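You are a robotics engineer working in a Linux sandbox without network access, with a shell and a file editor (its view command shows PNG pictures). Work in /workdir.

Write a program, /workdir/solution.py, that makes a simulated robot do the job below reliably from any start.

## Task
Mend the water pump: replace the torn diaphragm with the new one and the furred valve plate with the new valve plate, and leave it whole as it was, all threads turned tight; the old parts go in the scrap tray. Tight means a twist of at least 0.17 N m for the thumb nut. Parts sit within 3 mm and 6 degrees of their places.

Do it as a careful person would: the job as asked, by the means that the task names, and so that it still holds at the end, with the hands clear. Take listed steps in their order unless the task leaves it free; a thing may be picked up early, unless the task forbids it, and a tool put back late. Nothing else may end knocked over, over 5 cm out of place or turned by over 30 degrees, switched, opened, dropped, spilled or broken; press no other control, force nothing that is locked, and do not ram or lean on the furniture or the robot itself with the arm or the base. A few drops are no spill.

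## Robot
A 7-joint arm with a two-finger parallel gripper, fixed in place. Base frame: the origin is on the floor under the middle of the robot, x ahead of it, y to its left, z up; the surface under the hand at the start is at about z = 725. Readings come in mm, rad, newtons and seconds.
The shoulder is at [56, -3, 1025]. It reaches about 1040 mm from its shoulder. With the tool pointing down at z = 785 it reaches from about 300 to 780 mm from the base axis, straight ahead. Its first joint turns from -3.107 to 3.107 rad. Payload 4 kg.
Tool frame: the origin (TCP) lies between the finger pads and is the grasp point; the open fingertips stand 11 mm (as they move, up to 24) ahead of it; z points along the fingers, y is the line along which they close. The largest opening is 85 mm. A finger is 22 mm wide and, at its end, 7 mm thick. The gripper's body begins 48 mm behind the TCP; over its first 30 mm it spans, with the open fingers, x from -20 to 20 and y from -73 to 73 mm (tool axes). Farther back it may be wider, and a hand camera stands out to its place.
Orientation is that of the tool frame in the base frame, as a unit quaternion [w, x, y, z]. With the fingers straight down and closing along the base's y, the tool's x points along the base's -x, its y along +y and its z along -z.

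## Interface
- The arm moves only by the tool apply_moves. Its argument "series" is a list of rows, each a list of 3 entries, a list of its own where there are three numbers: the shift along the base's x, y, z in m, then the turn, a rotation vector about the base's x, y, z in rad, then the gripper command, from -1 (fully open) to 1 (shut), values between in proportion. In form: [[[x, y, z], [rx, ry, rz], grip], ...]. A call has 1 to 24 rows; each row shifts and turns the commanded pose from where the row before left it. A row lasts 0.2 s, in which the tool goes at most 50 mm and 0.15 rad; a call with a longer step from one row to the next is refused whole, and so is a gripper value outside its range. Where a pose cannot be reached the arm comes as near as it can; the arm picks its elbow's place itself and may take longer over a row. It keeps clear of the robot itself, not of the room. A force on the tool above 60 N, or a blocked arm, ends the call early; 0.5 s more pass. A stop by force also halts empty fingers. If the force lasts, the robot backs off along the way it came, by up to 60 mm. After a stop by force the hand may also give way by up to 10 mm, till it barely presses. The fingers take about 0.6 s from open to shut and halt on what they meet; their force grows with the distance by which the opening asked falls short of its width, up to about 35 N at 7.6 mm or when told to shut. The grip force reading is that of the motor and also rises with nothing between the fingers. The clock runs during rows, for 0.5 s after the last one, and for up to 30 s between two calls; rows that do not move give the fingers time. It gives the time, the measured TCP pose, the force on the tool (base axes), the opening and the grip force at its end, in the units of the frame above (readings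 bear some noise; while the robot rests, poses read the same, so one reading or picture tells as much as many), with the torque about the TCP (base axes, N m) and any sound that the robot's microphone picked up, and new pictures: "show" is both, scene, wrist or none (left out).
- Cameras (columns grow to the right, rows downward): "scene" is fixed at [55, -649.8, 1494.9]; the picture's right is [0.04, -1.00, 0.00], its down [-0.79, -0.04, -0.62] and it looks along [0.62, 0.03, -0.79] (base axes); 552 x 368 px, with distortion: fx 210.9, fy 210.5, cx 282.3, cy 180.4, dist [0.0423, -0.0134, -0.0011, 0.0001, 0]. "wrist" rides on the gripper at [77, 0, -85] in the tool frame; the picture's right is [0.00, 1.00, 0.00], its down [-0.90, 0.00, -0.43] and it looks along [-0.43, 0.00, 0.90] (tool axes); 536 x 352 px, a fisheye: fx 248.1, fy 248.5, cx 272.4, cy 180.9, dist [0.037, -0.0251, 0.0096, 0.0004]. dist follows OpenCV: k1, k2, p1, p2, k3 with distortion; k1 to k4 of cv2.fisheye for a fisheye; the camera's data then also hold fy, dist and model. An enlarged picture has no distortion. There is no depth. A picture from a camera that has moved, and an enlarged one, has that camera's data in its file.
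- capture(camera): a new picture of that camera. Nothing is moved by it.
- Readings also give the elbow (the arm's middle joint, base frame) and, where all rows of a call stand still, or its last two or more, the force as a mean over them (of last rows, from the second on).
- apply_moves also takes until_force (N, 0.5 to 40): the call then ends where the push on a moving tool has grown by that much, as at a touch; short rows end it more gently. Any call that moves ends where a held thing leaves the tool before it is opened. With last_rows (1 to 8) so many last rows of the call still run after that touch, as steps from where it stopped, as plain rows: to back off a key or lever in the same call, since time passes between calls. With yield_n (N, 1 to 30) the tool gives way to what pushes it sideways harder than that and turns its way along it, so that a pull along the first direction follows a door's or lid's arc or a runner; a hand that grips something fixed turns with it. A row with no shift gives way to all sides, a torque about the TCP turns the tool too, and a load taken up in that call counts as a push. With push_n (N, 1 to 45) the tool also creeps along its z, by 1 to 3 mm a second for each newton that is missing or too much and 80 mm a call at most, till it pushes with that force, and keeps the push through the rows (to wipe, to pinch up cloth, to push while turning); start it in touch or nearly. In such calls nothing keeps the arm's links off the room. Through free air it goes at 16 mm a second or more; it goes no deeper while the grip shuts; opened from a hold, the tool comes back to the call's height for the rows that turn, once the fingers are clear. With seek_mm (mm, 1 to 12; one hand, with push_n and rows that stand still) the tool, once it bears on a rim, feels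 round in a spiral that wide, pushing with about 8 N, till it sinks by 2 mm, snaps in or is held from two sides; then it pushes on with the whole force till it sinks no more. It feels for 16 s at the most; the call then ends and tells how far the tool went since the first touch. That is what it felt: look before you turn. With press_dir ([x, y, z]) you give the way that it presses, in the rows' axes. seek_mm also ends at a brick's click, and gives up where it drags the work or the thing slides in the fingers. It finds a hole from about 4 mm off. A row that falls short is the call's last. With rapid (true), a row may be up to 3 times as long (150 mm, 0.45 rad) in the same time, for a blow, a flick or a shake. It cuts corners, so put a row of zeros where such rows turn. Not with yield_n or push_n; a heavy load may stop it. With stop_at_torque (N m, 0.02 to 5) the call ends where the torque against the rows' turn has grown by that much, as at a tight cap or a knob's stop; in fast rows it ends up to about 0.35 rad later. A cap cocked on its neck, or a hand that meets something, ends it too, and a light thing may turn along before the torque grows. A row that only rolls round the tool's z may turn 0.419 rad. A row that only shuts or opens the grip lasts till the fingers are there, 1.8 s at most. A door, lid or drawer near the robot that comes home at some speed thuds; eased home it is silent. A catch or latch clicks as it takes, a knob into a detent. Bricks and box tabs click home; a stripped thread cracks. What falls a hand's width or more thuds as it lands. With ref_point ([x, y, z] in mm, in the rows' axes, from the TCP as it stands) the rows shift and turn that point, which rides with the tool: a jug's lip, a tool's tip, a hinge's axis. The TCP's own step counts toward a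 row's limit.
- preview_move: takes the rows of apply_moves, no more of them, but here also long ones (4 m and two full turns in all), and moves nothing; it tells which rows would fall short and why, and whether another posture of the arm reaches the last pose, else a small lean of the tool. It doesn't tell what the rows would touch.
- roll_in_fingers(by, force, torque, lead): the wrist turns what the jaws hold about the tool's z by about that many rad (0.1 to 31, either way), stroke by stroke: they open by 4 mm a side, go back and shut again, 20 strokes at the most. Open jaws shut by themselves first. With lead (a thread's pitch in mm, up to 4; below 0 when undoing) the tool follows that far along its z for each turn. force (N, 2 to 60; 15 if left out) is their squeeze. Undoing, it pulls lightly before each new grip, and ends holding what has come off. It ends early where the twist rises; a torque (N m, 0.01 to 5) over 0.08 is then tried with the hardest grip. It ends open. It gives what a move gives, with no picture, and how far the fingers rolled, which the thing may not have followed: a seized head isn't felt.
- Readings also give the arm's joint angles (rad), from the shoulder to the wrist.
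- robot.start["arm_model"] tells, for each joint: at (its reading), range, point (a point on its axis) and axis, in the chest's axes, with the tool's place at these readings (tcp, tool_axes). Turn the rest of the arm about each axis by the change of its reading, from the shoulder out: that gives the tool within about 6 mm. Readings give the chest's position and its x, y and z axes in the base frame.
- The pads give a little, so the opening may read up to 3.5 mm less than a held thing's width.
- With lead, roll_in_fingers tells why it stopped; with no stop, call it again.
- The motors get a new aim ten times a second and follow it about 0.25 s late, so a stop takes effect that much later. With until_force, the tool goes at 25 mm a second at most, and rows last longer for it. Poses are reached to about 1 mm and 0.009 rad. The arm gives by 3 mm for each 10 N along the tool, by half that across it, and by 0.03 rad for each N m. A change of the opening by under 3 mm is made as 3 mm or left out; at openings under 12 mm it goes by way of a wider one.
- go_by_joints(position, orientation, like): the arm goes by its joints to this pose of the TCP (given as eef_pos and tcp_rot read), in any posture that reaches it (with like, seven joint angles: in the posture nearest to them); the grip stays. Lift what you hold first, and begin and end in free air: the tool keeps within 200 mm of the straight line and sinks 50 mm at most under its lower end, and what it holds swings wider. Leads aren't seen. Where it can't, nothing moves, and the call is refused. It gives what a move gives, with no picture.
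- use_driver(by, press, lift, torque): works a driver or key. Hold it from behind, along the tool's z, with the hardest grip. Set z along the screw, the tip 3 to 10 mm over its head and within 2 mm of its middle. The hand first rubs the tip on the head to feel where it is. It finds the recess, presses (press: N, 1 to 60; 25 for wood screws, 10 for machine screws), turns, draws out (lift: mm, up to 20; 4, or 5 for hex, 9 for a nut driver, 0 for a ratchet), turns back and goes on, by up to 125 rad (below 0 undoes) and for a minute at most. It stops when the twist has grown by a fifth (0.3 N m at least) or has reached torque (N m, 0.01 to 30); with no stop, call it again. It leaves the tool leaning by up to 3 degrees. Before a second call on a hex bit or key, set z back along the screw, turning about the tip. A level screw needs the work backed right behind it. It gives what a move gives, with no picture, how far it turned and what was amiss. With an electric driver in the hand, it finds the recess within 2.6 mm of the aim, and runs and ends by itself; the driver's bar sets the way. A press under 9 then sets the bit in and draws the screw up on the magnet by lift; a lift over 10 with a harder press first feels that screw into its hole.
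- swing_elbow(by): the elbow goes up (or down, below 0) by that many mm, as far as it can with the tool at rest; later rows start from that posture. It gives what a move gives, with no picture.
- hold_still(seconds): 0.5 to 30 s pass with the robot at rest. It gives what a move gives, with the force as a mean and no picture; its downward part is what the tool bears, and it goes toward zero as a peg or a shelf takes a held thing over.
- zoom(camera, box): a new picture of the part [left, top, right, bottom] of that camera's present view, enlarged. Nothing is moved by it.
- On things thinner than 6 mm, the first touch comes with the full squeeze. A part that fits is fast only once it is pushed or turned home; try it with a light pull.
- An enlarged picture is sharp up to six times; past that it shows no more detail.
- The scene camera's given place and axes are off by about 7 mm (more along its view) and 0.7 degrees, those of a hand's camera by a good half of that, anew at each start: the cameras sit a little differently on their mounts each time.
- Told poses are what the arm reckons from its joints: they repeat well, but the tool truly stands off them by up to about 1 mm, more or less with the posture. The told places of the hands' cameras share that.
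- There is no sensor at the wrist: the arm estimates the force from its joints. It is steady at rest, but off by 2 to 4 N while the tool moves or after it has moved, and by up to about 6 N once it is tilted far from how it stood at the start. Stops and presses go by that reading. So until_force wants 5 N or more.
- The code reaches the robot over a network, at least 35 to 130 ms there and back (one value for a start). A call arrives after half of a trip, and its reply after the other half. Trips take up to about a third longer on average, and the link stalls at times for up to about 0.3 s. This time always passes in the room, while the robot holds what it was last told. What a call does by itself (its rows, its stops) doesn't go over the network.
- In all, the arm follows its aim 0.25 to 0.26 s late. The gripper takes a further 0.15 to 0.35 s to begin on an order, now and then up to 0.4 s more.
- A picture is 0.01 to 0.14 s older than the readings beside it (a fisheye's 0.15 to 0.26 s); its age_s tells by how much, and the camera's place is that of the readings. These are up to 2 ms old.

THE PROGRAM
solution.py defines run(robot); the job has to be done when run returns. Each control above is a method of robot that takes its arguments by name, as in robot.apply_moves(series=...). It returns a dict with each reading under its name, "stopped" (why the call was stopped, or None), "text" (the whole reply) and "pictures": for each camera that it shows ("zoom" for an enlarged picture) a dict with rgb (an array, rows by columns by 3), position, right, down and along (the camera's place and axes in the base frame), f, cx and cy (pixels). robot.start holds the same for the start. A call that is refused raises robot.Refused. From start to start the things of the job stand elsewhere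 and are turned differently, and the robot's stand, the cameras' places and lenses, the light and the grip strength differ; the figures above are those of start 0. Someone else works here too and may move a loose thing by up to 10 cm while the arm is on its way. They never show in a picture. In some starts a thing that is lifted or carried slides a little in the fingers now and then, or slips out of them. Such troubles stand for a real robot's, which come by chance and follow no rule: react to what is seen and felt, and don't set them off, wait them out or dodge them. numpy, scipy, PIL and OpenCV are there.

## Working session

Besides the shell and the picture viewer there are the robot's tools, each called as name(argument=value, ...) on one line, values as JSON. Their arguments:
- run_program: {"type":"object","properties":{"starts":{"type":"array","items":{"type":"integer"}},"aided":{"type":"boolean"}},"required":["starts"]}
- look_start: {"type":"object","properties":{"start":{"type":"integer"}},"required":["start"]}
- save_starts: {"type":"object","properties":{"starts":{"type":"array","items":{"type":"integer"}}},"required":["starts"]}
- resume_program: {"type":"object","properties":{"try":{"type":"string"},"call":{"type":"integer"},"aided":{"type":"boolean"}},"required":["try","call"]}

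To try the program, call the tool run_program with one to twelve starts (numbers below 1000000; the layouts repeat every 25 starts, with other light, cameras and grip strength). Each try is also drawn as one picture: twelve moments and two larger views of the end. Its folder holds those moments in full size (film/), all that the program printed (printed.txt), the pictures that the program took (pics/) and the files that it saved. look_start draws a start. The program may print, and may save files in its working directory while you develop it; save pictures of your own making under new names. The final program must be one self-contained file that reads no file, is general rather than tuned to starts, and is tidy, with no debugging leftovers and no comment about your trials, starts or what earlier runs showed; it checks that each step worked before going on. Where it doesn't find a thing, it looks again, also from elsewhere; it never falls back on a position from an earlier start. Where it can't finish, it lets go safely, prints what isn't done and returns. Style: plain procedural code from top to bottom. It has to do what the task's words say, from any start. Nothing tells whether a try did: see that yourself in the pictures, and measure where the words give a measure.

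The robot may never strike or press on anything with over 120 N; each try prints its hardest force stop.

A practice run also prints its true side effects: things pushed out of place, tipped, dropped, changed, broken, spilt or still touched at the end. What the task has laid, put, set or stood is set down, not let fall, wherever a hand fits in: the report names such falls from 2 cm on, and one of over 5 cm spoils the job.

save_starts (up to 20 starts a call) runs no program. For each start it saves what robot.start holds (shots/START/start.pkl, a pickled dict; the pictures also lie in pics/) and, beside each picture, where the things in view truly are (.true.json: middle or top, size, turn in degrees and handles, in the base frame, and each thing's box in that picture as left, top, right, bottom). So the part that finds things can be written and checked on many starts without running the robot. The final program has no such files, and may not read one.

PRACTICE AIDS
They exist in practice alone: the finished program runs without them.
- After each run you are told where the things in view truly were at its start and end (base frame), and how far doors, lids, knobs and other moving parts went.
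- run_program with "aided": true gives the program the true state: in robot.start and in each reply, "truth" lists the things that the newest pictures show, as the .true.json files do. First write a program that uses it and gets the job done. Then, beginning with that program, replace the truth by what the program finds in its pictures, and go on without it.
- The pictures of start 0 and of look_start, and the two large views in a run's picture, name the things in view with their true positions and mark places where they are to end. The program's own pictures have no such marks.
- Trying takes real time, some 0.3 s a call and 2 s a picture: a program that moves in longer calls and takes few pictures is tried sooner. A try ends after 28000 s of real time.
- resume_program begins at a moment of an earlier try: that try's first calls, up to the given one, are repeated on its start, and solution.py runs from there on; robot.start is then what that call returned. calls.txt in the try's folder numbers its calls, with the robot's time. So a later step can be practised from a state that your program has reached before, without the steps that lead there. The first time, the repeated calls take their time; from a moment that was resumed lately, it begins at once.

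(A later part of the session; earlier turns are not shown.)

```bash
cd /workdir && cat src/a_shapes.py src/b_fit.py
```

```text
"""Mend the water pump: fit a new diaphragm and valve plate and close it again.

Lengths are in mm, angles in rad. A pose is a 4 x 4 matrix; a thing's frame
lies in the middle of its underside. Things are found by fitting the edges of
their shapes to pictures, and the same shapes keep the hand clear of them.
"""
from types import SimpleNamespace as Record

import cv2
import numpy as np
from scipy.optimize import least_squares
from scipy.spatial.transform import Rotation

UP = np.array([0.0, 0.0, 1.0])
NONE = np.zeros(3)
TURN = 2 * np.pi
CORNERS = np.array([[1, 1], [-1, -1], [1, -1], [-1, 1]])  # crosswise order

SHOULDER = np.array([60.0, 0.0, 1024.7])
UPPER_ARM, FOREARM, WRIST_TO_TCP = 420.8, 314.4, 309.5
LONGEST_STRETCH = 722.0  # from the shoulder to the wrist
WRIST_STOP = 2.85  # how far the last joint is rolled either way
WIDEST = 85.0
ROUGH_TABLE = 725.0
CELL = 2.5  # of the table's map
FLANGE_TOP, PIN_TOP, STUD_TOP, STUD_OFFSET = 82.0, 100.0, 126.0, 30.0
BOSS_TOP, BLOCK_TOP, TRAY_FLOOR, DISC_RADIUS = 33.0, 50.0, 4.0, 29.0
THREAD_LENGTH, PITCH = 6.0, 1.0
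TIGHT = 0.21  # N m: what the task asks, and some for the noise of the reading
RED, ORANGE, BRASS = (-0.2, 0.4, 0.36), (0.93, 0.33, 0.27), (1.4, 0.28, 0.26)
YELLOW, BLUE, GREY = (1.57, 0.22, 0.35), (-2.45, 0.42, 0.45), (-2.2, 0.5, 0.12)

arm = Record()
room = Record()


class Stuck(Exception):
    """A step could not be done."""


class Blocked(Stuck):
    """The arm did not get to a pose."""


class Slipped(Stuck):
    """The held thing has left the fingers."""


# ---------------------------------------------------------------- geometry

def pose(place=NONE, turn=NONE):
    matrix = np.eye(4)
    matrix[:3, :3] = Rotation.from_rotvec(turn).as_matrix()
    matrix[:3, 3] = place
    return matrix


def shifted(frame, by, turn=NONE):
    """The pose shifted along the base's axes and turned about its own origin."""
    result = frame.copy()
    result[..., :3, :3] = Rotation.from_rotvec(turn).as_matrix() @ frame[..., :3, :3]
    result[..., :3, 3] += by
    return result


def apply(frame, points):
    return points @ frame[:3, :3].T + frame[:3, 3]


def length(vectors):
    return np.linalg.norm(vectors, axis=-1)


def unit(vectors):
    return vectors / (length(vectors)[..., None] + 1e-12)


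def wrapped(angle, period=TURN):
    return (angle + period / 2) % period - period / 2


def level(angle):
    return np.array([np.cos(angle), np.sin(angle), 0.0])


def bearing(vector):
    return np.arctan2(vector[1], vector[0])


def turn_between(first, second):
    return Rotation.from_matrix(second[:3, :3] @ first[:3, :3].T).as_rotvec()


def downward(heading, lean=0.0, place=NONE):
    """A hand with its camera toward `heading`, and its fingers leaning that way."""
    return pose(place, UP * heading) @ np.diag([1, -1, -1, 1]) @ pose(turn=[0, lean, 0])


def tilt(frame):
    return np.arccos(np.clip(frame[..., 2, 2], -1, 1))


def grid(centre, reach, step):
    """Points of a level square; rows run along y and columns along x."""
    line = step * np.arange(-round(reach / step), round(reach / step) + 1)
    x, y = np.meshgrid(line, line)
    return np.stack([x, y, 0 * x], -1) + centre


# ------------------------------------------------------------------ shapes

def prism(half, span, at=(0, 0), corner=None, wall=np.inf, frame=np.eye(4), edged=True):
    """A rod, tube or round-cornered block that runs along z over `span`."""
    half = np.array([*np.broadcast_to(half, 2), (span[1] - span[0]) / 2], float)
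    return Record(frame=frame @ pose([*at, sum(span) / 2]), half=half, wall=wall,
                  corner=half[0] if corner is None else corner, edged=edged)


def disc_shape(height):
    spots = [prism(9.5, (height, height), 17.6 * level(TURN * (k / 3 + 1 / 4))[:2])
             for k in range(3)]
    return [prism(DISC_RADIUS, (0, height), wall=23.5)] + spots


MOTOR_SHAPE = (
    [prism((75, 55), (0, 6.3), corner=0.5), prism(36, (6, 66)),
     prism(39.8, (66, FLANGE_TOP), corner=8),
     prism(5, (FLANGE_TOP, 97.5)), prism(3, (PIN_TOP, PIN_TOP))]
    + [prism(4.9, (7, 7), corner * (60.5, 40.5)) for corner in CORNERS]
    + [prism(2.9, (FLANGE_TOP, 125), corner * STUD_OFFSET) for corner in CORNERS]
    + [prism(2, (STUD_TOP, STUD_TOP), corner * STUD_OFFSET) for corner in CORNERS])
HEAD_SHAPE = (
    [prism(32.7, (0, 29.5)), prism((16.8, 14), (29.5, 49.2), corner=2.8),
     prism(8.5, (-51.5, 51.5), wall=4, frame=pose([0, 0, 15], [0, TURN / 4, 0]))]
    + [prism(9, (0, BOSS_TOP), corner * STUD_OFFSET, wall=5.6) for corner in CORNERS])
NUT_SHAPE = [prism(12.1, (15, 25), wall=8.7), prism(8, (0, 15), wall=4.6)]
TRAY_SHAPE = [prism((52.5, 90), (27.5, 27.5), corner=10, wall=3),
              prism((52.5, 90), (0, 28), corner=10, wall=3, edged=False),
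              prism((50, 87.5), (0, 12), corner=8, wall=3, edged=False),
              prism((50, 87.5), (0, TRAY_FLOOR), corner=8, edged=False)]


def fingertip(opening):
    """How far the fingertips stand ahead of the TCP."""
    return np.interp(opening, [0, 25, 34, 58, 72, WIDEST], [24, 23.7, 23, 19.3, 15.7, 11])


def hand_shape(opening):
    tip, side = fingertip(opening), opening / 2
    shape = [prism((20, 45 + opening / 3), (-78, -48), corner=8),
             prism((38, 46), (-142, -78), corner=30), prism(46, (-310, -142)),
             prism((85, 22), (-120, -78), (10, 0), corner=2),
             prism((24, 50), (-175, -135), (54, 0), corner=15)]
    for sign in (1, -1):
        shape += [prism((11, 3.6), (tip - 38, tip), (0, sign * (side + 3.6)), corner=0.5),
                  prism((14, 9), (tip - 46, tip - 35), (0, sign * (side + 9)), corner=2),
                  prism((20, 16), (-48, tip - 46), (0, sign * (side + 14)), corner=4)]
    return shape


def placed(shape, frame):
    return [Record(**{**vars(solid), "frame": frame @ solid.frame}) for solid in shape]


def rim(solid, spacing, inset=0.0):
    """Points round the solid's middle section, with their outward normals."""
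    angles = np.arange(0.5, 129) * TURN / 128
    normals = np.stack([np.cos(angles), np.sin(angles), 0 * angles], -1)
    points = np.sign(normals) * (solid.half - solid.corner) + (solid.corner - inset) * normals
    run_up = np.concatenate([[0], np.cumsum(length(np.diff(points, axis=0)))])
    marks = np.linspace(0, run_up[-1], max(16, int(run_up[-1] / spacing)), endpoint=False)
    both = np.stack([np.interp(marks, run_up, column)
                     for column in np.hstack([points, normals]).T], -1)
    return both[:, :3], both[:, 3:]


def skin(solids):
    """Points all over the sides of the solids."""
    points = []
    for solid in solids:
        spacing = 4 + solid.half[:2].min() / 5
        ring = rim(solid, spacing)[0]
        for height in np.linspace(-1, 1, 2 + int(2 * solid.half[2] / spacing)):
            points.append(apply(solid.frame, ring + UP * height * solid.half[2]))
    return np.concatenate(points)


def body(shape):
    return Record(shape=shape, skin=skin(shape))


def distance(solids, points, limit=30.0):
    """Signed distance from each point to the nearest solid, up to `limit`."""
    flat = points.reshape(-1, 3)
    squares = np.einsum("ij,ij->i", flat, flat)
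    nearest = np.full(len(flat), float(limit))
    for solid in solids:
        middle = solid.frame[:3, 3]
        close = np.flatnonzero(squares - 2 * (flat @ middle) + middle @ middle
                               < (length(solid.half) + limit) ** 2)
        x, y, z = (np.abs((flat[close] - middle) @ solid.frame[:3, :3]) - solid.half).T
        side = beyond(x + solid.corner, y + solid.corner) - solid.corner
        side = np.maximum(side, -side - solid.wall)
        nearest[close] = np.minimum(nearest[close], beyond(side, z))
    return nearest.reshape(points.shape[:-1])


def beyond(a, b):
    """Signed distance from a right-angled corner, given those from its faces."""
    return np.hypot(np.maximum(a, 0), np.maximum(b, 0)) + np.minimum(np.maximum(a, b), 0)


def edges(solids, eye, screens=()):
    """Points and directions along the edges of the solids that the eye sees."""
    points, directions = [], []
    for solid in (solid for solid in solids if solid.edged):
        spacing = 1.2 + solid.half[:2].min() / 20
        local_eye = (eye - solid.frame[:3, 3]) @ solid.frame[:3, :3]
        height = solid.half[2]
        ring, normals = rim(solid, spacing)
        lines = [(ring + UP * z, np.cross(UP, normals)) for z in {height, -height}]
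        facing = np.sum((local_eye - ring) * normals, -1) > 0
        rise = np.arange(1 - height, height, spacing)[:, None] * UP
        lines += [(point + rise, UP + 0 * rise) for point in ring[facing != np.roll(facing, 1)]]
        if np.isfinite(solid.wall):
            ring, normals = rim(solid, spacing, solid.wall)
            lines.append((ring + UP * np.sign(local_eye[2]) * height, np.cross(UP, normals)))
        points += [apply(solid.frame, line[0]) for line in lines]
        directions += [line[1] @ solid.frame[:3, :3].T for line in lines]
    points, directions = np.concatenate(points), np.concatenate(directions)
    from_point, from_eye = np.linspace(1, 12, 32) ** 2, -np.arange(40.0, 140, 8)
    for steps in (from_point[:6], from_point[6:], from_eye):
        whole = length(eye - points)[:, None]
        steps = np.where(steps > 0, steps, whole + steps)
        rays = points[:, None] + unit(eye - points)[:, None] * steps[..., None]
        free = distance([*solids, *screens], rays, 0.0) > -0.2
        seen = np.all(free | (steps < 1) | (steps > whole - 30), axis=1)
        points, directions = points[seen], directions[seen]
    return points, directions


# ------------------------------------------------------------------ things

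def new_thing(name, shape, colour, patch, period, width=0.0, waist=0.0, **more):
    """A thing not yet found.

    colour: its hue against the table, the spread of that, and its least strength.
    patch: how wide the colour shows.
    period: the turn after which it looks the same; lying: its tilt when on its side.
    width, waist, sides: how wide it is gripped, how high, and from where.
    sure: the share of its edges that must show; doubt: what is let off in poor light.
    fresh: it is a new disc, whose colour tells it apart and whose spots show its top.
    on: the thing that it moves with; misses: grasps that have not got it.
    """
    points = skin(shape)
    middle = UP * points[:, 2].max() / 2
    thing = Record(name=name, shape=shape, colour=colour, patch=patch, period=period,
                   width=width, waist=waist, skin=points, middle=middle,
                   radius=length(points - middle).max(), sides=np.arange(24) * TURN / 24,
                   lying=TURN / 4, disc=False, fresh=False, soft=False, sure=0.5, doubt=0.0,
                   pose=None, on=None, misses=[])
    vars(thing).update(more)
    room.things.append(thing)
    return thing


def new_disc(name, height, colour, **more):
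    return new_thing(name, disc_shape(height), colour, 50, TURN / 3, 2 * DISC_RADIUS, height / 2,
                     disc=True, **more)


def centre(thing):
    return apply(thing.pose, thing.middle)


def askew(thing):
    return tilt(thing.pose) > 0.04


def overturned(thing):
    return pose(2 * thing.middle, [np.pi, 0, 0])


def others(*but):
    return [thing for thing in room.things
            if thing.pose is not None and not any(thing is left_out for left_out in but)]


def solids_of(things):
    return [solid for thing in things for solid in placed(thing.shape, thing.pose)]


def obstacles(*but):
    return room.furniture + solids_of(others(arm.held, *but))


def riders(thing):
    """The thing and all that moves with it."""
    return [thing] + [part for part in others() if part.on is thing]


def put(thing, frame):
    change = frame @ np.linalg.inv(thing.pose)
    for part in riders(thing):
        part.pose = change @ part.pose


def lay_flat(thing, height):
    put(thing, pose([*thing.pose[:2, 3], height], UP * bearing(thing.pose[:3, 0])))


def whole_shape(thing):
    return placed(solids_of(riders(thing)), np.linalg.inv(thing.pose))


# -------------------------------------------------- fitting shapes to pictures

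NO_FIT = Record(share=0.0, merit=-np.inf)
STANDING = (4, 4, 0.4, 0.003, 0.003, 0.1)  # plays, as fine_pose takes them
LOOSE = (5, 5, 5, 0.18, 0.18, 0.18)
FALLEN = (6, 6, 10, 0.18, 0.18, 0.18)


def gradients(rgb, blur=1.2, caution=3, dimming=0.0):
    """How fast each colour changes across and down the picture, against its grain.

    Changes of mere brightness count less by the share `dimming`.
    """
    shade = cv2.GaussianBlur(np.log(rgb.astype(np.float32) + 30), (0, 0), blur)
    shade -= dimming * shade.mean(-1, keepdims=True)
    across, down = cv2.Sobel(shade, -1, 1, 0), cv2.Sobel(shade, -1, 0, 1)
    grain = 0.02 * (1 - dimming) + caution * np.median(np.sqrt((across ** 2 + down ** 2).sum(-1)))
    return across / grain, down / grain


def edge_field(across, down):
    """The cosine and sine of twice each edge's direction; they fade where there is no edge."""
    field = np.stack([(across ** 2 - down ** 2).sum(-1), 2 * (across * down).sum(-1)], -1)
    return field / ((across ** 2 + down ** 2).sum(-1)[..., None] + 1)


def view_of(picture, mount=np.eye(4)):
    told = pose(picture["position"])
    axes = np.stack([picture["right"], picture["down"], picture["along"]], -1)
    told[:3, :3] = Rotation.from_matrix(axes).as_matrix()
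    return Record(picture=picture, told=told, frame=told @ mount, screens=[], paint=None,
                  gradients=gradients(picture["rgb"]))


def project(picture, camera, points):
    """Pixels of the points, by the lens of `picture` at the pose `camera`."""
    x, y, z = np.moveaxis((points - camera[:3, 3]) @ camera[:3, :3], -1, 0)
    x, y = x / np.maximum(z, 1), y / np.maximum(z, 1)
    if picture.get("model") == "fisheye":
        radius = np.hypot(x, y) + 1e-9
        angle = np.arctan(radius)
        scale = angle * np.polyval([*picture["dist"][::-1], 1], angle ** 2) / radius
        x, y = x * scale, y * scale
    elif "dist" in picture:
        scale = np.polyval([*picture["dist"][1::-1], 1], np.minimum(x * x + y * y, 4))
        x, y = x * scale, y * scale
    return np.stack([picture["cx"] + picture["f"] * x,
                     picture["cy"] + picture.get("fy", picture["f"]) * y], -1)


def sample(image, pixels):
    return cv2.remap(image, pixels.astype(np.float32), None, cv2.INTER_LINEAR)


def seen_at(view, image, points):
    return sample(image, project(view.picture, view.frame, points))


def within(picture, pixels, margin):
    size = np.array(picture["rgb"].shape[1::-1])
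    return np.all((pixels >= margin) & (pixels <= size - 1 - margin), axis=-1)


def pixels_per_mm(view, point):
    return view.picture["f"] / max(20, (point - view.frame[:3, 3]) @ view.frame[:3, 2])


def outline(view, shape, frame, screens):
    """The shape's edge points in this view, their pixels and their normals there."""
    points, directions = edges(placed(shape, frame), view.frame[:3, 3], [*view.screens, *screens])
    pixels = project(view.picture, view.frame, points)
    normals = unit(project(view.picture, view.frame, points + directions) - pixels)[:, ::-1]
    keep = within(view.picture, pixels, 3)
    return points[keep], pixels[keep], normals[keep] * (1, -1)


def cover(view, points):
    """What share of each row of points has the colour that the view is searched for."""
    return seen_at(view, view.paint, points).mean(-1)


def rough_poses(view, shape, guesses, reach, screens, count):
    """Slide each guess about by up to `reach`; give the poses that lie best on edges."""
    step = max(1.0, reach / 12)
    blur = 0.6 * step * pixels_per_mm(view, guesses[0][:3, 3])
    field = cv2.GaussianBlur(edge_field(*view.gradients), (0, 0), blur)
    shifts = grid(NONE, reach, step).reshape(-1, 3)
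    surface, found = skin(shape), []
    for guess in guesses:
        points, _, normals = outline(view, shape, guess, screens)
        if len(points) < 20:
            continue
        x, y = normals.T
        seen = seen_at(view, field, points + shifts[:, None])
        scores = (seen[..., 0] @ (x * x - y * y) + seen[..., 1] @ (2 * x * y)) / (len(points) + 30)
        if view.paint is not None:
            scores += cover(view, apply(guess, surface) + shifts[:, None])
        found.append((scores.max(), shifted(guess, shifts[scores.argmax()])))
    return [frame for _, frame in sorted(found, key=lambda item: -item[0])[:count]]


def nearest_edges(view, shape, frame, width, screens):
    """Pair the shape's edge points with the picture's edges up to `width` mm away."""
    points, pixels, normals = outline(view, shape, frame, screens)
    if len(points) == 0:
        return None
    scale = pixels_per_mm(view, points.mean(0))
    offsets = np.linspace(-1, 1, 41) * max(3.0, width * scale)
    line = pixels[:, None] + normals[:, None] * offsets[:, None]
    across, down = (sample(part, line) for part in view.gradients)
    x, y = normals.T[..., None, None]
    strength = length(across * x + down * y) - 0.7 * length(across * y - down * x)
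    peaks = np.zeros(strength.shape, bool)
    peaks[:, 1:-1] = strength[:, 1:-1] >= np.maximum(strength[:, 2:], strength[:, :-2])
    strength = np.maximum(strength, 0) * peaks
    best = (np.sqrt(strength) * (1 - 0.5 * (offsets / offsets[-1]) ** 2)).argmax(1)
    each = np.arange(len(points))
    return Record(view=view, points=apply(np.linalg.inv(frame), points), pixels=line[each, best],
                  normals=normals / scale, near=max(0.45, 1.2 / scale),
                  weights=1 - 1 / (1 + strength[each, best] ** 2))


def misfit(pair, frame, camera):
    """How far, in mm, each edge point lies from its edge in the picture."""
    pixels = project(pair.view.picture, camera, apply(frame, pair.points))
    return np.sum((pixels - pair.pixels) * pair.normals, -1)


def fine_pose(views, shape, guess, play, screens=(), camera_play=(0,) * 6, widths=(2.5, 1.4, 0.8)):
    """Fit the pose, and if asked the camera's mount, to the edges in the views.

    A play tells how far each shift and turn is likely to be off. The result's share
    is how much of the shape's edges was found; its merit also counts their length.
    """
    plays = np.array([*play, *camera_play], float)
    free = np.flatnonzero(plays)

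    def poses(values):
        change = np.zeros(12)
        change[free] = values * plays[free]
        return shifted(guess, change[:3], change[3:6]), pose(change[6:9], change[9:])

    def residuals(values):
        frame, mount = poses(values)
        off = np.concatenate([misfit(pair, frame, pair.camera @ mount) for pair in pairs])
        robust = np.sign(off) * np.sqrt(np.log1p((4 * off / width) ** 2))
        return np.concatenate([robust * weights * trust, values])

    values = np.zeros(len(free))
    frame, mount = poses(values)
    for width in widths:
        pairs = []
        for view in views:
            moved = Record(**{**vars(view), "frame": view.frame @ mount})
            pair = nearest_edges(moved, shape, frame, width, screens)
            if pair:
                pair.camera = view.frame
                pairs.append(pair)
        if not pairs:
            return NO_FIT
        weights = np.concatenate([pair.weights for pair in pairs])
        trust = np.sqrt(40 * len(pairs) / (weights @ weights + 40))
        values = least_squares(residuals, values, max_nfev=12).x
        frame, mount = poses(values)
    hits = np.concatenate([np.abs(misfit(pair, frame, pair.camera @ mount)) < pair.near
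                           for pair in pairs])
    share = (hits @ weights) / (len(hits) + 10)
    return Record(share=share, merit=(share - 0.4) * len(hits), pose=frame, mount=mount)


def best_fit(view, shape, guesses, reach, play, screens=(), count=3):
    fits = [fine_pose([view], shape, rough, play, screens)
            for rough in rough_poses(view, shape, guesses, reach, screens, count)]
    if view.paint is not None:
        fits = [fit for fit in fits
                if fit.share and cover(view, apply(fit.pose, skin(shape)[None])) > 0.55]
    return max(fits, key=lambda fit: fit.share, default=NO_FIT)
```

```bash
cd /workdir && cat src/c_move.py src/d_see.py
```

```text
# ------------------------------------------------------------------ moving

def read(reply):
    """Note the arm's state from a reply; tell whether the move ran to its end."""
    w, x, y, z = reply["tcp_rot"]
    arm.hand = pose(reply["eef_pos"], Rotation.from_quat([x, y, z, w]).as_rotvec())
    arm.aim = arm.hand
    arm.opening = reply["grip_width"]
    arm.roll = reply["joint angles"][6]
    if arm.held:
        arm.held.pose = arm.hand @ arm.in_hand
        if "left the tool" in str(reply["stopped"]) or arm.opening < arm.held.width / 2:
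            arm.held = None
            raise Slipped("a part slipped out of the fingers")
    return not reply["stopped"] and "out of reach" not in reply["text"]


def follow(path, **stops):
    """Send the hand through the poses, a row for each; tell whether it wasn't stopped."""
    for first in range(0, len(path), 24):
        poses = [arm.aim, *path[first:first + 24]]
        rows = [[np.round((after - before)[:3, 3] / 1000, 8).tolist(),
                 np.round(turn_between(before, after), 8).tolist(),
                 float(1 - 2 * arm.asked / WIDEST)] for before, after in zip(poses, poses[1:])]
        if not read(arm.robot.apply_moves(series=rows, **stops)):
            return False
        arm.aim = poses[-1]
    return True


def posture(hands):
    """The arm's stretch, and its wrist's bend, nod and roll, at these poses of the hand.

    The nod is the part of the bend that goes downward from the forearm.
    """
    x, y, z, place = (hands[..., :3, k] for k in range(4))
    wrist = place - WRIST_TO_TCP * z - SHOULDER
    stretch, outward = length(wrist), unit(wrist * (1, 1, 0))
    cosine = (FOREARM ** 2 + stretch ** 2 - UPPER_ARM ** 2) / (2 * FOREARM * stretch)
    slope = (np.arcsin(wrist[..., 2] / stretch) - np.arccos(np.clip(cosine, -1, 1)))[..., None]
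    forearm = outward * np.cos(slope) + UP * np.sin(slope)
    below = outward * np.sin(slope) - UP * np.cos(slope)
    along_x, along_y, along_z = (np.sum(forearm * axis, -1) for axis in (x, y, z))
    return Record(stretch=stretch, bend=np.arccos(np.clip(along_z, -1, 1)),
                  nod=np.arctan2(np.sum(below * z, -1), along_z), roll=np.arctan2(along_y, along_x))


def strain(hands):
    """How awkward these poses are for the arm; infinite where it can't take them."""
    joints = posture(hands)
    possible = ((joints.stretch < LONGEST_STRETCH - 3) & (joints.stretch > 290)
                & (joints.bend < 1.95) & (joints.nod > 0.12) & (np.abs(joints.roll) < 2.6))
    cost = 0.06 * joints.roll ** 2 + 0.004 * np.maximum(joints.stretch - 700, 0)
    return np.where(possible, cost + np.maximum(0.35 - joints.nod, 0), np.inf)


def way(start, end, step=35.0):
    """Poses along the straight line, rolling the way round that the wrist allows."""
    axis = np.cross(start[:3, 2], end[:3, 2])
    swing = unit(axis) * np.arctan2(length(axis), start[:3, 2] @ end[:3, 2])
    twist = turn_between(shifted(start, NONE, swing), end) @ end[:3, 2]
    shift = (end - start)[:3, 3]

    def poses(angle):
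        count = int(max(length(shift) / step, np.hypot(angle, length(swing)) / 0.14)) + 1
        return [shifted(start @ pose(turn=UP * angle * part), shift * part, swing * part)
                for part in np.linspace(0, 1, count + 1)]

    last_roll = np.unwrap([arm.roll, *posture(np.array(poses(twist))).roll])[-1]
    return poses(twist + last_roll - wrapped(last_roll))[1:]


def glide(target, step=35.0, **stops):
    return follow(way(arm.aim, target, step), **stops)


def rise(by, step=35.0, **stops):
    return glide(shifted(arm.aim, UP * by), step, **stops)


def set_jaws(opening):
    arm.asked = opening
    follow([arm.aim])


def is_at(target, margin):
    return (length((target - arm.hand)[:3, 3]) < margin
            and length(turn_between(arm.hand, target)) < 0.03 * margin)


def settle(target):
    """Go to a pose close by, and nudge the hand till its fingertips truly are there."""
    glide(target, 12)
    for _ in range(5):
        off = apply(target, UP * 25) - apply(arm.hand, UP * 25)
        turn = turn_between(arm.hand, target)
        if length(off * (1, 1, 0.5)) < 0.45 and length(turn) < 0.012:
            break
        glide(shifted(arm.aim, 0.7 * off, 0.5 * turn))
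    if not is_at(target, 4):
        raise Blocked("the arm does not get to where it should")
    arm.aim = target


def gaps(hands, moving, fixed):
    """How near the body `moving`, riding on each of the hands, comes to the body `fixed`."""
    hands = np.array(hands)
    turns, places = hands[:, :3, :3], hands[:, None, :3, 3]
    riding = moving.skin @ np.swapaxes(turns, 1, 2) + places
    close = np.all((fixed.skin > riding.min((0, 1)) - 20) & (fixed.skin < riding.max((0, 1)) + 20), 1)
    return np.hstack([distance(fixed.shape, riding, 20),
                      distance(moving.shape, (fixed.skin[close] - places) @ turns, 20)]).min(1)


def raised(hand, height):
    """The hand at that height, drawn in as far as the arm's reach demands."""
    hand = shifted(hand, UP * max(0, height - hand[2, 3]))
    wrist = apply(hand, -UP * WRIST_TO_TCP) - SHOULDER
    excess = length(wrist[:2]) - np.sqrt(LONGEST_STRETCH ** 2 - wrist[2] ** 2)
    return shifted(hand, -max(0, excess) * unit(wrist * (1, 1, 0)))


def route(target, moving, least):
    """The legs up, across and down to the target, as low as is well clear of all."""
    fixed = body(obstacles())
    lowest = max(arm.aim[2, 3], target[2, 3], least)
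    for height in np.arange(lowest, max(lowest + 1, room.table + 340), 12):
        ups = [way(arm.aim, start, 10) + way(start, raised(start, height), 10)
               for start in (arm.aim, arm.aim @ pose(-UP * 45))]
        straight, backward = (gaps(up, moving, fixed).min() for up in ups)
        start = arm.aim @ pose(-UP * 45) if straight < min(3, backward - 1) else arm.aim
        stops = [arm.aim, start, raised(start, height), raised(target, height), target]
        if gaps([stops[2], *way(stops[2], stops[3], 10)], moving, fixed).min() > 12:
            break
    legs = [way(a, b) + [b] if np.abs(a - b).max() > 1e-6 else []
            for a, b in zip(stops, stops[1:])]
    return legs[0] + legs[1], legs[2] + legs[3]


def unwind():
    """Rise into free air, and there bring the arm back to its plain posture."""
    glide(raised(arm.aim, room.table + 320))
    if arm.hand[2, 3] < room.table + 230:
        return
    outward = bearing(arm.hand[:3, 3] - SHOULDER)
    place = SHOULDER * (1, 1, 0) + 450 * level(outward) + UP * (room.table + 340)
    x, y, z, w = Rotation.from_matrix(downward(outward)[:3, :3]).as_quat().tolist()
    try:
        read(arm.robot.go_by_joints(position=place.tolist(), orientation=[w, x, y, z],
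                                    like=[float(outward), 0.3, 0, 1.45, 0, 1.4, 0]))
    except arm.robot.Refused:
        glide(downward(outward, 0, place))


def travel(target, opening=None):
    """Go to a pose anywhere; the jaws take up the opening on the way."""
    opening = arm.asked if opening is None else opening
    moving = body(hand_shape(arm.opening)
                  + (placed(arm.held.shape, arm.in_hand) if arm.held else hand_shape(opening)))
    for attempt in range(4):
        if attempt > 1 or abs(arm.roll - posture(arm.hand).roll) > (1.6 if arm.held else 1.1):
            unwind()
        up, onward = route(target, moving, room.table + 250 if attempt else 0)
        if follow(up):
            arm.asked = opening
            if follow(onward + [target]) and is_at(target, 7):
                return
    raise Blocked("the arm's way is blocked")


# ----------------------------------------------------------------- looking

def wrist_view(picture):
    view = view_of(picture, arm.mount)
    view.hand = view.told @ np.linalg.inv(arm.camera)
    view.screens = placed(hand_shape(arm.opening), view.hand)
    return view


def wide_view(camera="wrist"):
    picture = arm.robot.capture(camera=camera)["pictures"][camera]
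    return wrist_view(picture) if camera == "wrist" else view_of(picture)


def close_view(point, radius, camera="wrist"):
    """An enlarged picture of what lies within `radius` of the point."""
    lens = arm.robot.start["pictures"][camera]
    frame = arm.hand @ arm.camera @ arm.mount if camera == "wrist" else view_of(lens).frame
    ray = unit(point - frame[:3, 3])
    sides = unit(np.cross(ray, frame[:3, :2].T))
    pixels = project(lens, frame, point + radius * np.concatenate([sides, -sides]))
    size = np.array(lens["rgb"].shape[1::-1])
    low = np.clip(pixels.min(0), 0, size - 24)
    high = np.clip(pixels.max(0), low + 24, size)
    box = [int(edge) for edge in (*low, *high)]
    picture = arm.robot.zoom(camera=camera, box=box)["pictures"]["zoom"]
    return wrist_view(picture) if camera == "wrist" else view_of(picture)


def look_from(eye, point):
    """Take the hand's camera to `eye`, facing the point; tell whether the arm can."""
    outward = bearing(eye - SHOULDER)
    hands = np.array([downward(outward + aside, lean) for aside in np.arange(-1.5, 1.6, 0.5)
                      for lean in np.arange(-0.2, 0.9, 0.1)])
    hands[:, :3, 3] = eye - hands[:, :3, :3] @ arm.camera[:3, 3]
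    past_fingers = unit(arm.camera[:3, 2] + UP)
    costs = strain(hands) + 8 * (1 - hands[:, :3, :3] @ past_fingers @ unit(point - eye))
    costs[gaps(hands, body(hand_shape(WIDEST)), body(obstacles())) < 15] = np.inf
    if costs.min() > 2:
        return False
    travel(hands[costs.argmin()], WIDEST)
    return True


def tints(rgb):
    """Redness, yellowness and brightness of each pixel, against those of the table."""
    colours = cv2.blur(rgb.astype(np.float32), (3, 3))
    red, green, blue = np.moveaxis(np.log(colours + 8), -1, 0)
    result = np.stack([red - green, green - blue, green], -1) - room.tint
    return np.where(colours.max(-1, keepdims=True) > 40, result, np.nan)


def coloured_like(thing, rgb):
    hue, spread, least = thing.colour
    red, yellow, _ = np.moveaxis(tints(rgb), -1, 0)
    return np.float32((np.abs(np.arctan2(yellow, red) - hue) < spread)
                      & (np.hypot(red, yellow) > least))


def unglinted(view, thing, slope):
    """For brass on its side, the view with more heed to colour than to glints and shadows."""
    if thing.colour is not BRASS or abs(slope - TURN / 4) > 1.4:
        return view
    rgb = view.picture["rgb"]
    brush = cv2.getStructuringElement(cv2.MORPH_ELLIPSE, (21, 21))
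    return Record(**{**vars(view), "gradients": gradients(rgb, 1.5, dimming=0.8),
                     "paint": cv2.morphologyEx(coloured_like(thing, rgb), cv2.MORPH_CLOSE, brush)})


def colour_scores(view, thing, points):
    """How much of the thing's colour shows round each point of a level grid."""
    known = np.zeros(view.picture["rgb"].shape[:2], np.float32)
    for other in others(*riders(thing)):
        pixels = project(view.picture, view.frame, apply(other.pose, other.skin))
        cv2.fillConvexPoly(known, cv2.convexHull(np.int32(pixels)), 1)
    known = seen_at(view, known, points)
    match = coloured_like(thing, seen_at(view, view.picture["rgb"], points))
    share, unexplained = (cv2.GaussianBlur(match * weight, (0, 0), thing.patch / 3 / CELL)
                          for weight in (1, 1 - 0.9 * known))
    return (share > 0.12) * (np.minimum(unexplained, 0.25) + 0.25 * unexplained)


def ring_scores(view, points):
    """How clearly a disc, on the table or on the pump, shows at each point of a level grid."""
    plan_view = seen_at(view, view.picture["rgb"], points)
    cosines, sines = np.moveaxis(edge_field(*gradients(plan_view, 0.8, 1)), -1, 0)
    x, y, _ = np.moveaxis(grid(NONE, 48, CELL), -1, 0)
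    twice, scores = 2 * np.arctan2(y, x), 0
    for radius in (DISC_RADIUS, 1.35 * DISC_RADIUS):
        ring = np.exp(-((np.hypot(x, y) - radius) / CELL) ** 2)
        match = (cv2.filter2D(cosines, -1, ring * np.cos(twice))
                 + cv2.filter2D(sines, -1, ring * np.sin(twice))) / ring.sum()
        scores = np.maximum(scores, 3 * (match - 0.45))
    for known in (other for other in others() if other.disc):
        scores[off_sight(centre(known), view.frame[:3, 3], points) < 15] = 0
    return scores


def off_sight(place, eye, points):
    """How far the place lies from the lines of sight to the points."""
    return length(np.cross(place - eye, unit(points - eye)))


def peaks(scores, points, apart, count):
    """The points that score best, some way apart."""
    found = []
    while scores.max() > 0 and len(found) < count:
        found.append(points[np.unravel_index(scores.argmax(), scores.shape)])
        scores = scores * (length(points - found[-1]) > apart)
    return found


def spins(thing, coarseness=4.0):
    """Turns about the thing's own axis, `coarseness` mm apart at its rim."""
    return np.array([pose(turn=UP * angle)
                     for angle in np.arange(0, thing.period + 1e-6, coarseness / thing.radius)])


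def at_rest(thing, frame, eye):
    """Mend a fitted pose by how the thing must rest: in a stance of its own, on something."""
    middle = apply(frame, thing.middle)
    for slope in (0, thing.lying, np.pi):
        if abs(slope - tilt(frame)) < 2.5 / thing.radius:
            turn = unit(np.cross(UP, frame[:3, 2])) * (slope - tilt(frame))
            frame = pose(middle, turn) @ pose(-middle) @ frame
    points = apply(frame, thing.skin)
    feet = points[points[:, 2] < points[:, 2].min() + 1.5]
    shifts = unit(middle - eye) * np.arange(-15, 15, 0.3)[:, None]
    free = distance(obstacles(thing), feet + shifts[:, None]).min(1) > 0
    return shifted(frame, min(shifts[1:][free[:-1] & ~free[1:]], key=length, default=NONE))


def refresh(thing, view=None, reach=12):
    """Fit the thing anew near where it was; tell whether it is there."""
    view = view or close_view(centre(thing), 0.9 * thing.radius + reach + 3)
    view = unglinted(view, thing, tilt(thing.pose))
    stances = [[shifted(thing.pose, NONE, UP * aside / thing.radius) for aside in (0, -5, 5)]]
    if thing.fresh:
        stances += [thing.pose @ way_up @ spins(thing) for way_up in (np.eye(4), overturned(thing))]
    fit = max((best_fit(view, whole_shape(thing), guesses, reach,
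                        LOOSE if askew(thing) else STANDING, solids_of(others(*riders(thing))), 2)
               for guesses in stances), key=lambda fit: fit.merit)
    if fit.share < thing.sure - thing.doubt:
        return False
    put(thing, at_rest(thing, fit.pose, view.frame[:3, 3]) if askew(thing) else fit.pose)
    return True


def resting(thing, turn, height, eye, point):
    """The thing, so turned, resting at that height with its middle on the line of sight."""
    around = apply(turn, thing.skin - thing.middle)
    along = (height - around[:, 2].min() - eye[2]) / (point - eye)[2]
    return pose(eye + along * (point - eye)) @ turn @ pose(-thing.middle)


def plausible(view, thing, frame):
    """Whether the thing could be there: not in the air, in another, or just one like it."""
    eye, middle = view.frame[:3, 3], apply(frame, thing.middle)
    twins = [other for other in others() if other.width == thing.width
             and off_sight(centre(other), eye, middle) < 7
             and (other.name == thing.name or other.on is not room.pump)]
    if thing.disc:
        face = seen_at(view, view.picture["rgb"], apply(frame, grid(thing.middle, 20, 1.0)))
        twins += [other for other in room.things if other.fresh and other is not thing
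                  and coloured_like(other, face).mean() > 0.15]
        if abs(unit(middle - eye) @ frame[:3, 2]) < 0.35:  # edge on, it looks like any line
            return False
    return not twins and -7 < distance(obstacles(), apply(frame, thing.skin)).min() < 6


def fits_at(thing, point, anyhow):
    """Fits of the thing along the line of sight to the point: upright, or lying anyhow."""
    view = close_view(point, (1.5 if anyhow else 1.1) * thing.radius + 25)
    eye = view.frame[:3, 3]
    ray = np.linspace(eye, point, 200)
    heights = [room.table]
    for hit in ray[distance(obstacles(), ray) < 0][:1]:
        heights += [hit[2] - 5, hit[2] + 20] if anyhow and hit[2] > room.table + 30 else []
    nearby = solids_of(other for other in others()
                       if length(ray - centre(other)).min() < other.radius + thing.radius)
    leaning = np.arange(0.3, 1.3, 0.3)
    fits = []
    for slopes in ([0], [np.pi], [thing.lying], leaning, np.pi - leaning)[:5 if anyhow else 1]:
        if len(slopes) > 1 and not nearby and any(fit.share > 0.6 for fit in fits):
            break
        turns = [pose(turn=UP * heading) @ pose(turn=[slope, 0, 0]) @ spin
                 for slope in slopes for spin in spins(thing, 14 if slope else 4)
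                 for heading in np.arange(0, TURN, 0.22 / (np.sin(slope) + 0.02))]
        for height in heights:
            fit = best_fit(unglinted(view, thing, slopes[0]), thing.shape,
                           [resting(thing, turn, height, eye, point) for turn in turns],
                           min(24, 1.2 * thing.radius), FALLEN if anyhow else STANDING, nearby)
            if fit.share > thing.sure + 0.03:
                fit.pose = at_rest(thing, fit.pose, eye) if anyhow else fit.pose
                fits += [fit] if plausible(view, thing, fit.pose) else []
    return fits


def find(thing, near, anyhow):
    """Search the table for a thing, from above `near` and then from all round."""
    was, thing.pose, thing.on = thing.pose, None, None
    near = np.array([near[0], near[1], room.table])
    likelihood = room.top * np.exp(-length(room.cells - near) / (1000 if was is None else 250))
    outward = bearing(near - SHOULDER)
    for aside, away, count in ((np.pi, 60, 4), (-1.7, 190, 6), (1.7, 190, 9),
                               (0, 90, 25), (np.pi, 230, 25), (-2.4, 120, 25)):
        if not look_from(near + away * level(outward + aside) + UP * 350, near):
            continue
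        view, points = wide_view(), room.cells + thing.middle
        scores = colour_scores(view, thing, points)
        if thing.disc and any(other.fresh for other in others()):
            scores += ring_scores(view, points)
        for point in peaks(scores * likelihood, points, 0.8 * thing.patch + 8, count):
            fits = fits_at(thing, point, anyhow)
            if fits:
                found = max(fits, key=lambda fit: fit.merit).pose
                thing.pose = found if was is None else was
                put(thing, min(found @ alike(thing),
                               key=lambda option: length(turn_between(option, thing.pose))))
                return
    raise Stuck(f"the {thing.name} is nowhere to be seen")


def find_moved_pump():
    pump, place = room.pump, centre(room.pump)
    for aside in (np.pi, 1.7, -1.7):
        if look_from(place + 80 * level(bearing(place - SHOULDER) + aside) + UP * 330, place):
            guesses = [shifted(pump.pose, shift, UP * angle) for angle in np.arange(-0.6, 0.7, 0.1)
                       for shift in grid(NONE, 80, 80).reshape(-1, 3)]
            fit = best_fit(close_view(place, 220), whole_shape(pump), guesses, 40, STANDING)
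            if fit.share > pump.sure:
                put(pump, fit.pose)
                return
    raise Stuck("the pump is nowhere to be seen")


def find_again(thing):
    """Search, from higher up, for a thing that did not show where it was."""
    place, base = centre(thing), thing.on
    if thing is room.pump:
        find_moved_pump()
    else:
        find(thing, place, thing is not room.tray)
    if length(centre(thing) - place) < 3:
        thing.on, thing.doubt = base, min(0.18, thing.doubt + 0.06)


def alike(thing):
    """The turns about its own axis that leave the thing looking the same."""
    count = round(TURN / thing.period) if thing.period else 24
    return np.array([pose(turn=UP * TURN * k / count) for k in range(count)])


# ------------------------------------------------------ getting to know the room

def set_table(height):
    room.table = height
    room.furniture = [prism(3000, (height - 200, height), edged=False)]


def spot_pump(camera):
    """Places where this camera may be seeing the pump, best first."""
    pump = room.pump
    view = wide_view(camera)
    points = grid(SHOULDER * (1, 1, 0) + UP * (room.table + FLANGE_TOP + BLOCK_TOP), 900, CELL)
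    in_reach = np.abs(length((points - SHOULDER)[..., :2]) - 580) < 300
    fits = []
    for point in peaks(colour_scores(view, pump, points) * in_reach, points, 32, 9):
        close = close_view(point - UP * 35, 105, camera)
        foot = pose(point - UP * (FLANGE_TOP + BLOCK_TOP))
        fits.append(best_fit(close, whole_shape(pump), [foot @ spin for spin in spins(pump, 9)],
                             24, (10, 10, 10, 0.015, 0.015, 0.1)))
        if fits[-1].share > 0.5:
            break
    return sorted((fit for fit in fits if fit.share > 0.25), key=lambda fit: -fit.share)


def find_pump():
    """Find the pump with the hand's camera, first where the scene camera suggests."""
    outward = bearing(arm.hand[:3, 3] - SHOULDER)
    places = [fit.pose[:3, 3] for fit in spot_pump("scene")[:2]]
    places += [SHOULDER + 580 * level(outward + aside) for aside in (0, 0.7, -0.7, 1.4, -1.4)]
    for x, y, _ in places:
        place = np.array([x, y, room.table])
        if look_from(place - 90 * level(bearing(place - SHOULDER)) + UP * 420, place):
            for fit in spot_pump("wrist")[:1]:
                if fit.share > room.pump.sure:
                    put(room.pump, pose(fit.pose[:3, 3], UP * bearing(fit.pose[:3, 0])))
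                    return
    raise Stuck("the pump is nowhere to be seen")


def feel_height():
    """Touch the top of the pump head, to learn the table's height; tell whether it was met."""
    top = apply(room.pump.pose, UP * (FLANGE_TOP + BLOCK_TOP))
    travel(downward(bearing(top - SHOULDER), 0, top + UP * (fingertip(16) + 28)), 16)
    touches = []
    for step in (2.5, 1.0, 1.0, 1.0):
        if rise(top[2] + fingertip(16) - 20 - arm.aim[2, 3], step, until_force=6):
            break
        touches.append(arm.hand[2, 3] - fingertip(16))
        rise(4)
        if len(touches) > 1 and abs(touches[-1] - touches[-2]) < 1:
            put(room.pump, shifted(room.pump.pose, UP * (touches[-1] - top[2])))
            set_table(room.pump.pose[2, 3])
            return True
    return False


def calibrate():
    """Learn from pictures all round the pump how the camera sits; tell whether they agree."""
    pump, shape = room.pump, whole_shape(room.pump)
    top = apply(pump.pose, UP * STUD_TOP)
    views, seen = [], []
    for k, aside in enumerate((-2.5, -1.25, 0, 1.25, 2.5)):
        hand = downward(bearing(top - SHOULDER) + aside, 0, top + UP * (65, 80)[k % 2])
        travel(raised(hand @ pose([-25, (20, -25)[k % 2], 0]), 0), WIDEST)
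        follow([arm.aim])
        view = close_view(top, 66)
        fit = best_fit(view, shape, [shifted(pump.pose, UP * up) for up in (-6, 0, 6)], 22,
                       (6, 6, 6, 0.02, 0.02, 0.04))
        if fit.share > pump.sure:
            views.append(view)
            seen.append(np.linalg.inv(view.frame) @ fit.pose)
    if len(views) < 4:
        return False
    marks = np.array([[*corner * STUD_OFFSET, z] for corner in CORNERS for z in (60, 140)])

    def guess(values):
        return shifted(pump.pose, [*values[6:8], 0], UP * values[8]), pose(values[:3], values[3:6])

    def disagreement(values):
        frame, mount = guess(values)
        return np.concatenate([50 * values[3:6]] + [
            (apply(view.told @ mount @ sight, marks) - apply(frame, marks)).ravel()
            for view, sight in zip(views, seen)])

    frame, mount = guess(least_squares(disagreement, np.zeros(9), loss="soft_l1").x)
    for view in views:
        view.frame = view.told @ mount
    fit = fine_pose(views, shape, frame, (3, 3, 0, 0, 0, 0.03),
                    camera_play=(3, 3, 3, 0.01, 0.01, 0.01), widths=(1.5, 0.8))
    if fit.share < pump.sure:
        return False
    put(pump, fit.pose)
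    arm.mount = mount @ fit.mount
    return True


def measure_pump():
    for _ in range(3):
        find_pump()
        if feel_height() and calibrate():
            return
    raise Stuck("the pump could not be measured")


def map_table():
    """Map where the table is bare, and note the leaflet that leans behind the work."""
    foot = room.pump.pose[:3, 3]
    outward = level(bearing(foot - SHOULDER))
    room.cells = grid(foot, 550, CELL)
    from_pump = length(room.cells - foot)
    bare, paper = np.zeros((2, *from_pump.shape), bool)
    for eye, aim in ((-90, -140), (0, 100)):
        if look_from(foot + eye * outward + UP * 400, foot + aim * outward):
            view = wide_view()
            seen = tints(seen_at(view, view.picture["rgb"], room.cells))
            usual = np.nanmedian(seen[(from_pump > 110) & (from_pump < 190)], axis=0)
            room.tint = room.tint + usual
            seen -= usual
            bare |= (length(seen[..., :2]) < 0.11) & (seen[..., 2] > -0.8)
            paper |= (length(seen[..., :2] + (0.14, 0.19)) < 0.13) & (seen[..., 2] > 0.1)
    bare = largest_patch(cv2.medianBlur(np.uint8(bare), 5))
    if bare.sum() * CELL ** 2 < 250 ** 2:
        raise Stuck("no bare table is to be seen")
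    room.space = CELL * cv2.distanceTransform(np.uint8(bare), cv2.DIST_L2, 5)
    room.top = hull(bare)
    paper = np.uint8(paper & (from_pump > 100) & ((room.cells - foot) @ outward > -50))
    paper = cv2.morphologyEx(paper, cv2.MORPH_CLOSE, np.ones((5, 5), np.uint8))
    leaflet = largest_patch(paper)
    if leaflet.sum() * CELL ** 2 > 120 ** 2:
        room.top &= ~hull(note_leaflet(leaflet, bearing(outward)))


def largest_patch(mask):
    _, labels = cv2.connectedComponents(mask, connectivity=4)
    return labels == 1 + np.bincount(labels.ravel(), minlength=2)[1:].argmax()


def hull(mask):
    filled = np.zeros(mask.shape, np.uint8)
    return cv2.fillConvexPoly(filled, cv2.convexHull(cv2.findNonZero(np.uint8(mask))), 1) > 0


def note_leaflet(mask, outward):
    """Stand a leaning board on the straight near edge of the mask; give its cells."""
    points = room.cells[mask]
    lines = []
    for angle in outward + np.arange(-0.8, 0.8, 0.01):
        counts, bounds = np.histogram(points @ level(angle), np.arange(0, 1500, 2 * CELL))
        steps = counts[2:] - 3 * counts[:-2]
        lines.append((steps.max(), angle, bounds[steps.argmax() + 1]))
    _, angle, near = max(lines)
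    behind, along = room.cells @ level(angle) - near, room.cells @ level(angle + TURN / 4)
    ends = np.percentile(along[mask & (behind > 0) & (behind < 25)], [0.5, 99.5])
    foot = near * level(angle) + ends.mean() * level(angle + TURN / 4) + UP * room.table
    room.furniture.append(prism((20, np.ptp(ends) / 2 + 10), (0, 300), (20, 0), corner=0.5,
                                frame=pose(foot, UP * angle) @ pose(turn=[0, 0.44, 0])))
    return mask & (behind > 0)



def fence_clutter():
    """Stand a box over what else is on the table, to be neither searched nor reached into."""
    strange = room.top & (room.space == 0) & (length(room.cells - centre(room.pump)) > 300)
    for thing in others():
        strange &= length(room.cells - centre(thing)) > thing.radius + 40
    strange = cv2.morphologyEx(np.uint8(strange), cv2.MORPH_OPEN, np.ones((5, 5), np.uint8))
    strange = cv2.morphologyEx(strange, cv2.MORPH_CLOSE, np.ones((21, 21), np.uint8))
    for contour in cv2.findContours(strange, cv2.RETR_EXTERNAL, cv2.CHAIN_APPROX_SIMPLE)[0]:
        (column, row), size, degrees = cv2.minAreaRect(contour)
        if min(size) * CELL > 80 and cv2.contourArea(contour) > 0.4 * np.prod(size):
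            middle = room.cells[0, 0] + CELL * np.array([column, row, 0])
            room.furniture.append(prism(np.array(size) * CELL / 2, (0, 100), corner=0.5,
                                        frame=pose(middle, UP * np.radians(degrees))))
    room.top &= distance(room.furniture, room.cells + UP * 10) > 0
```

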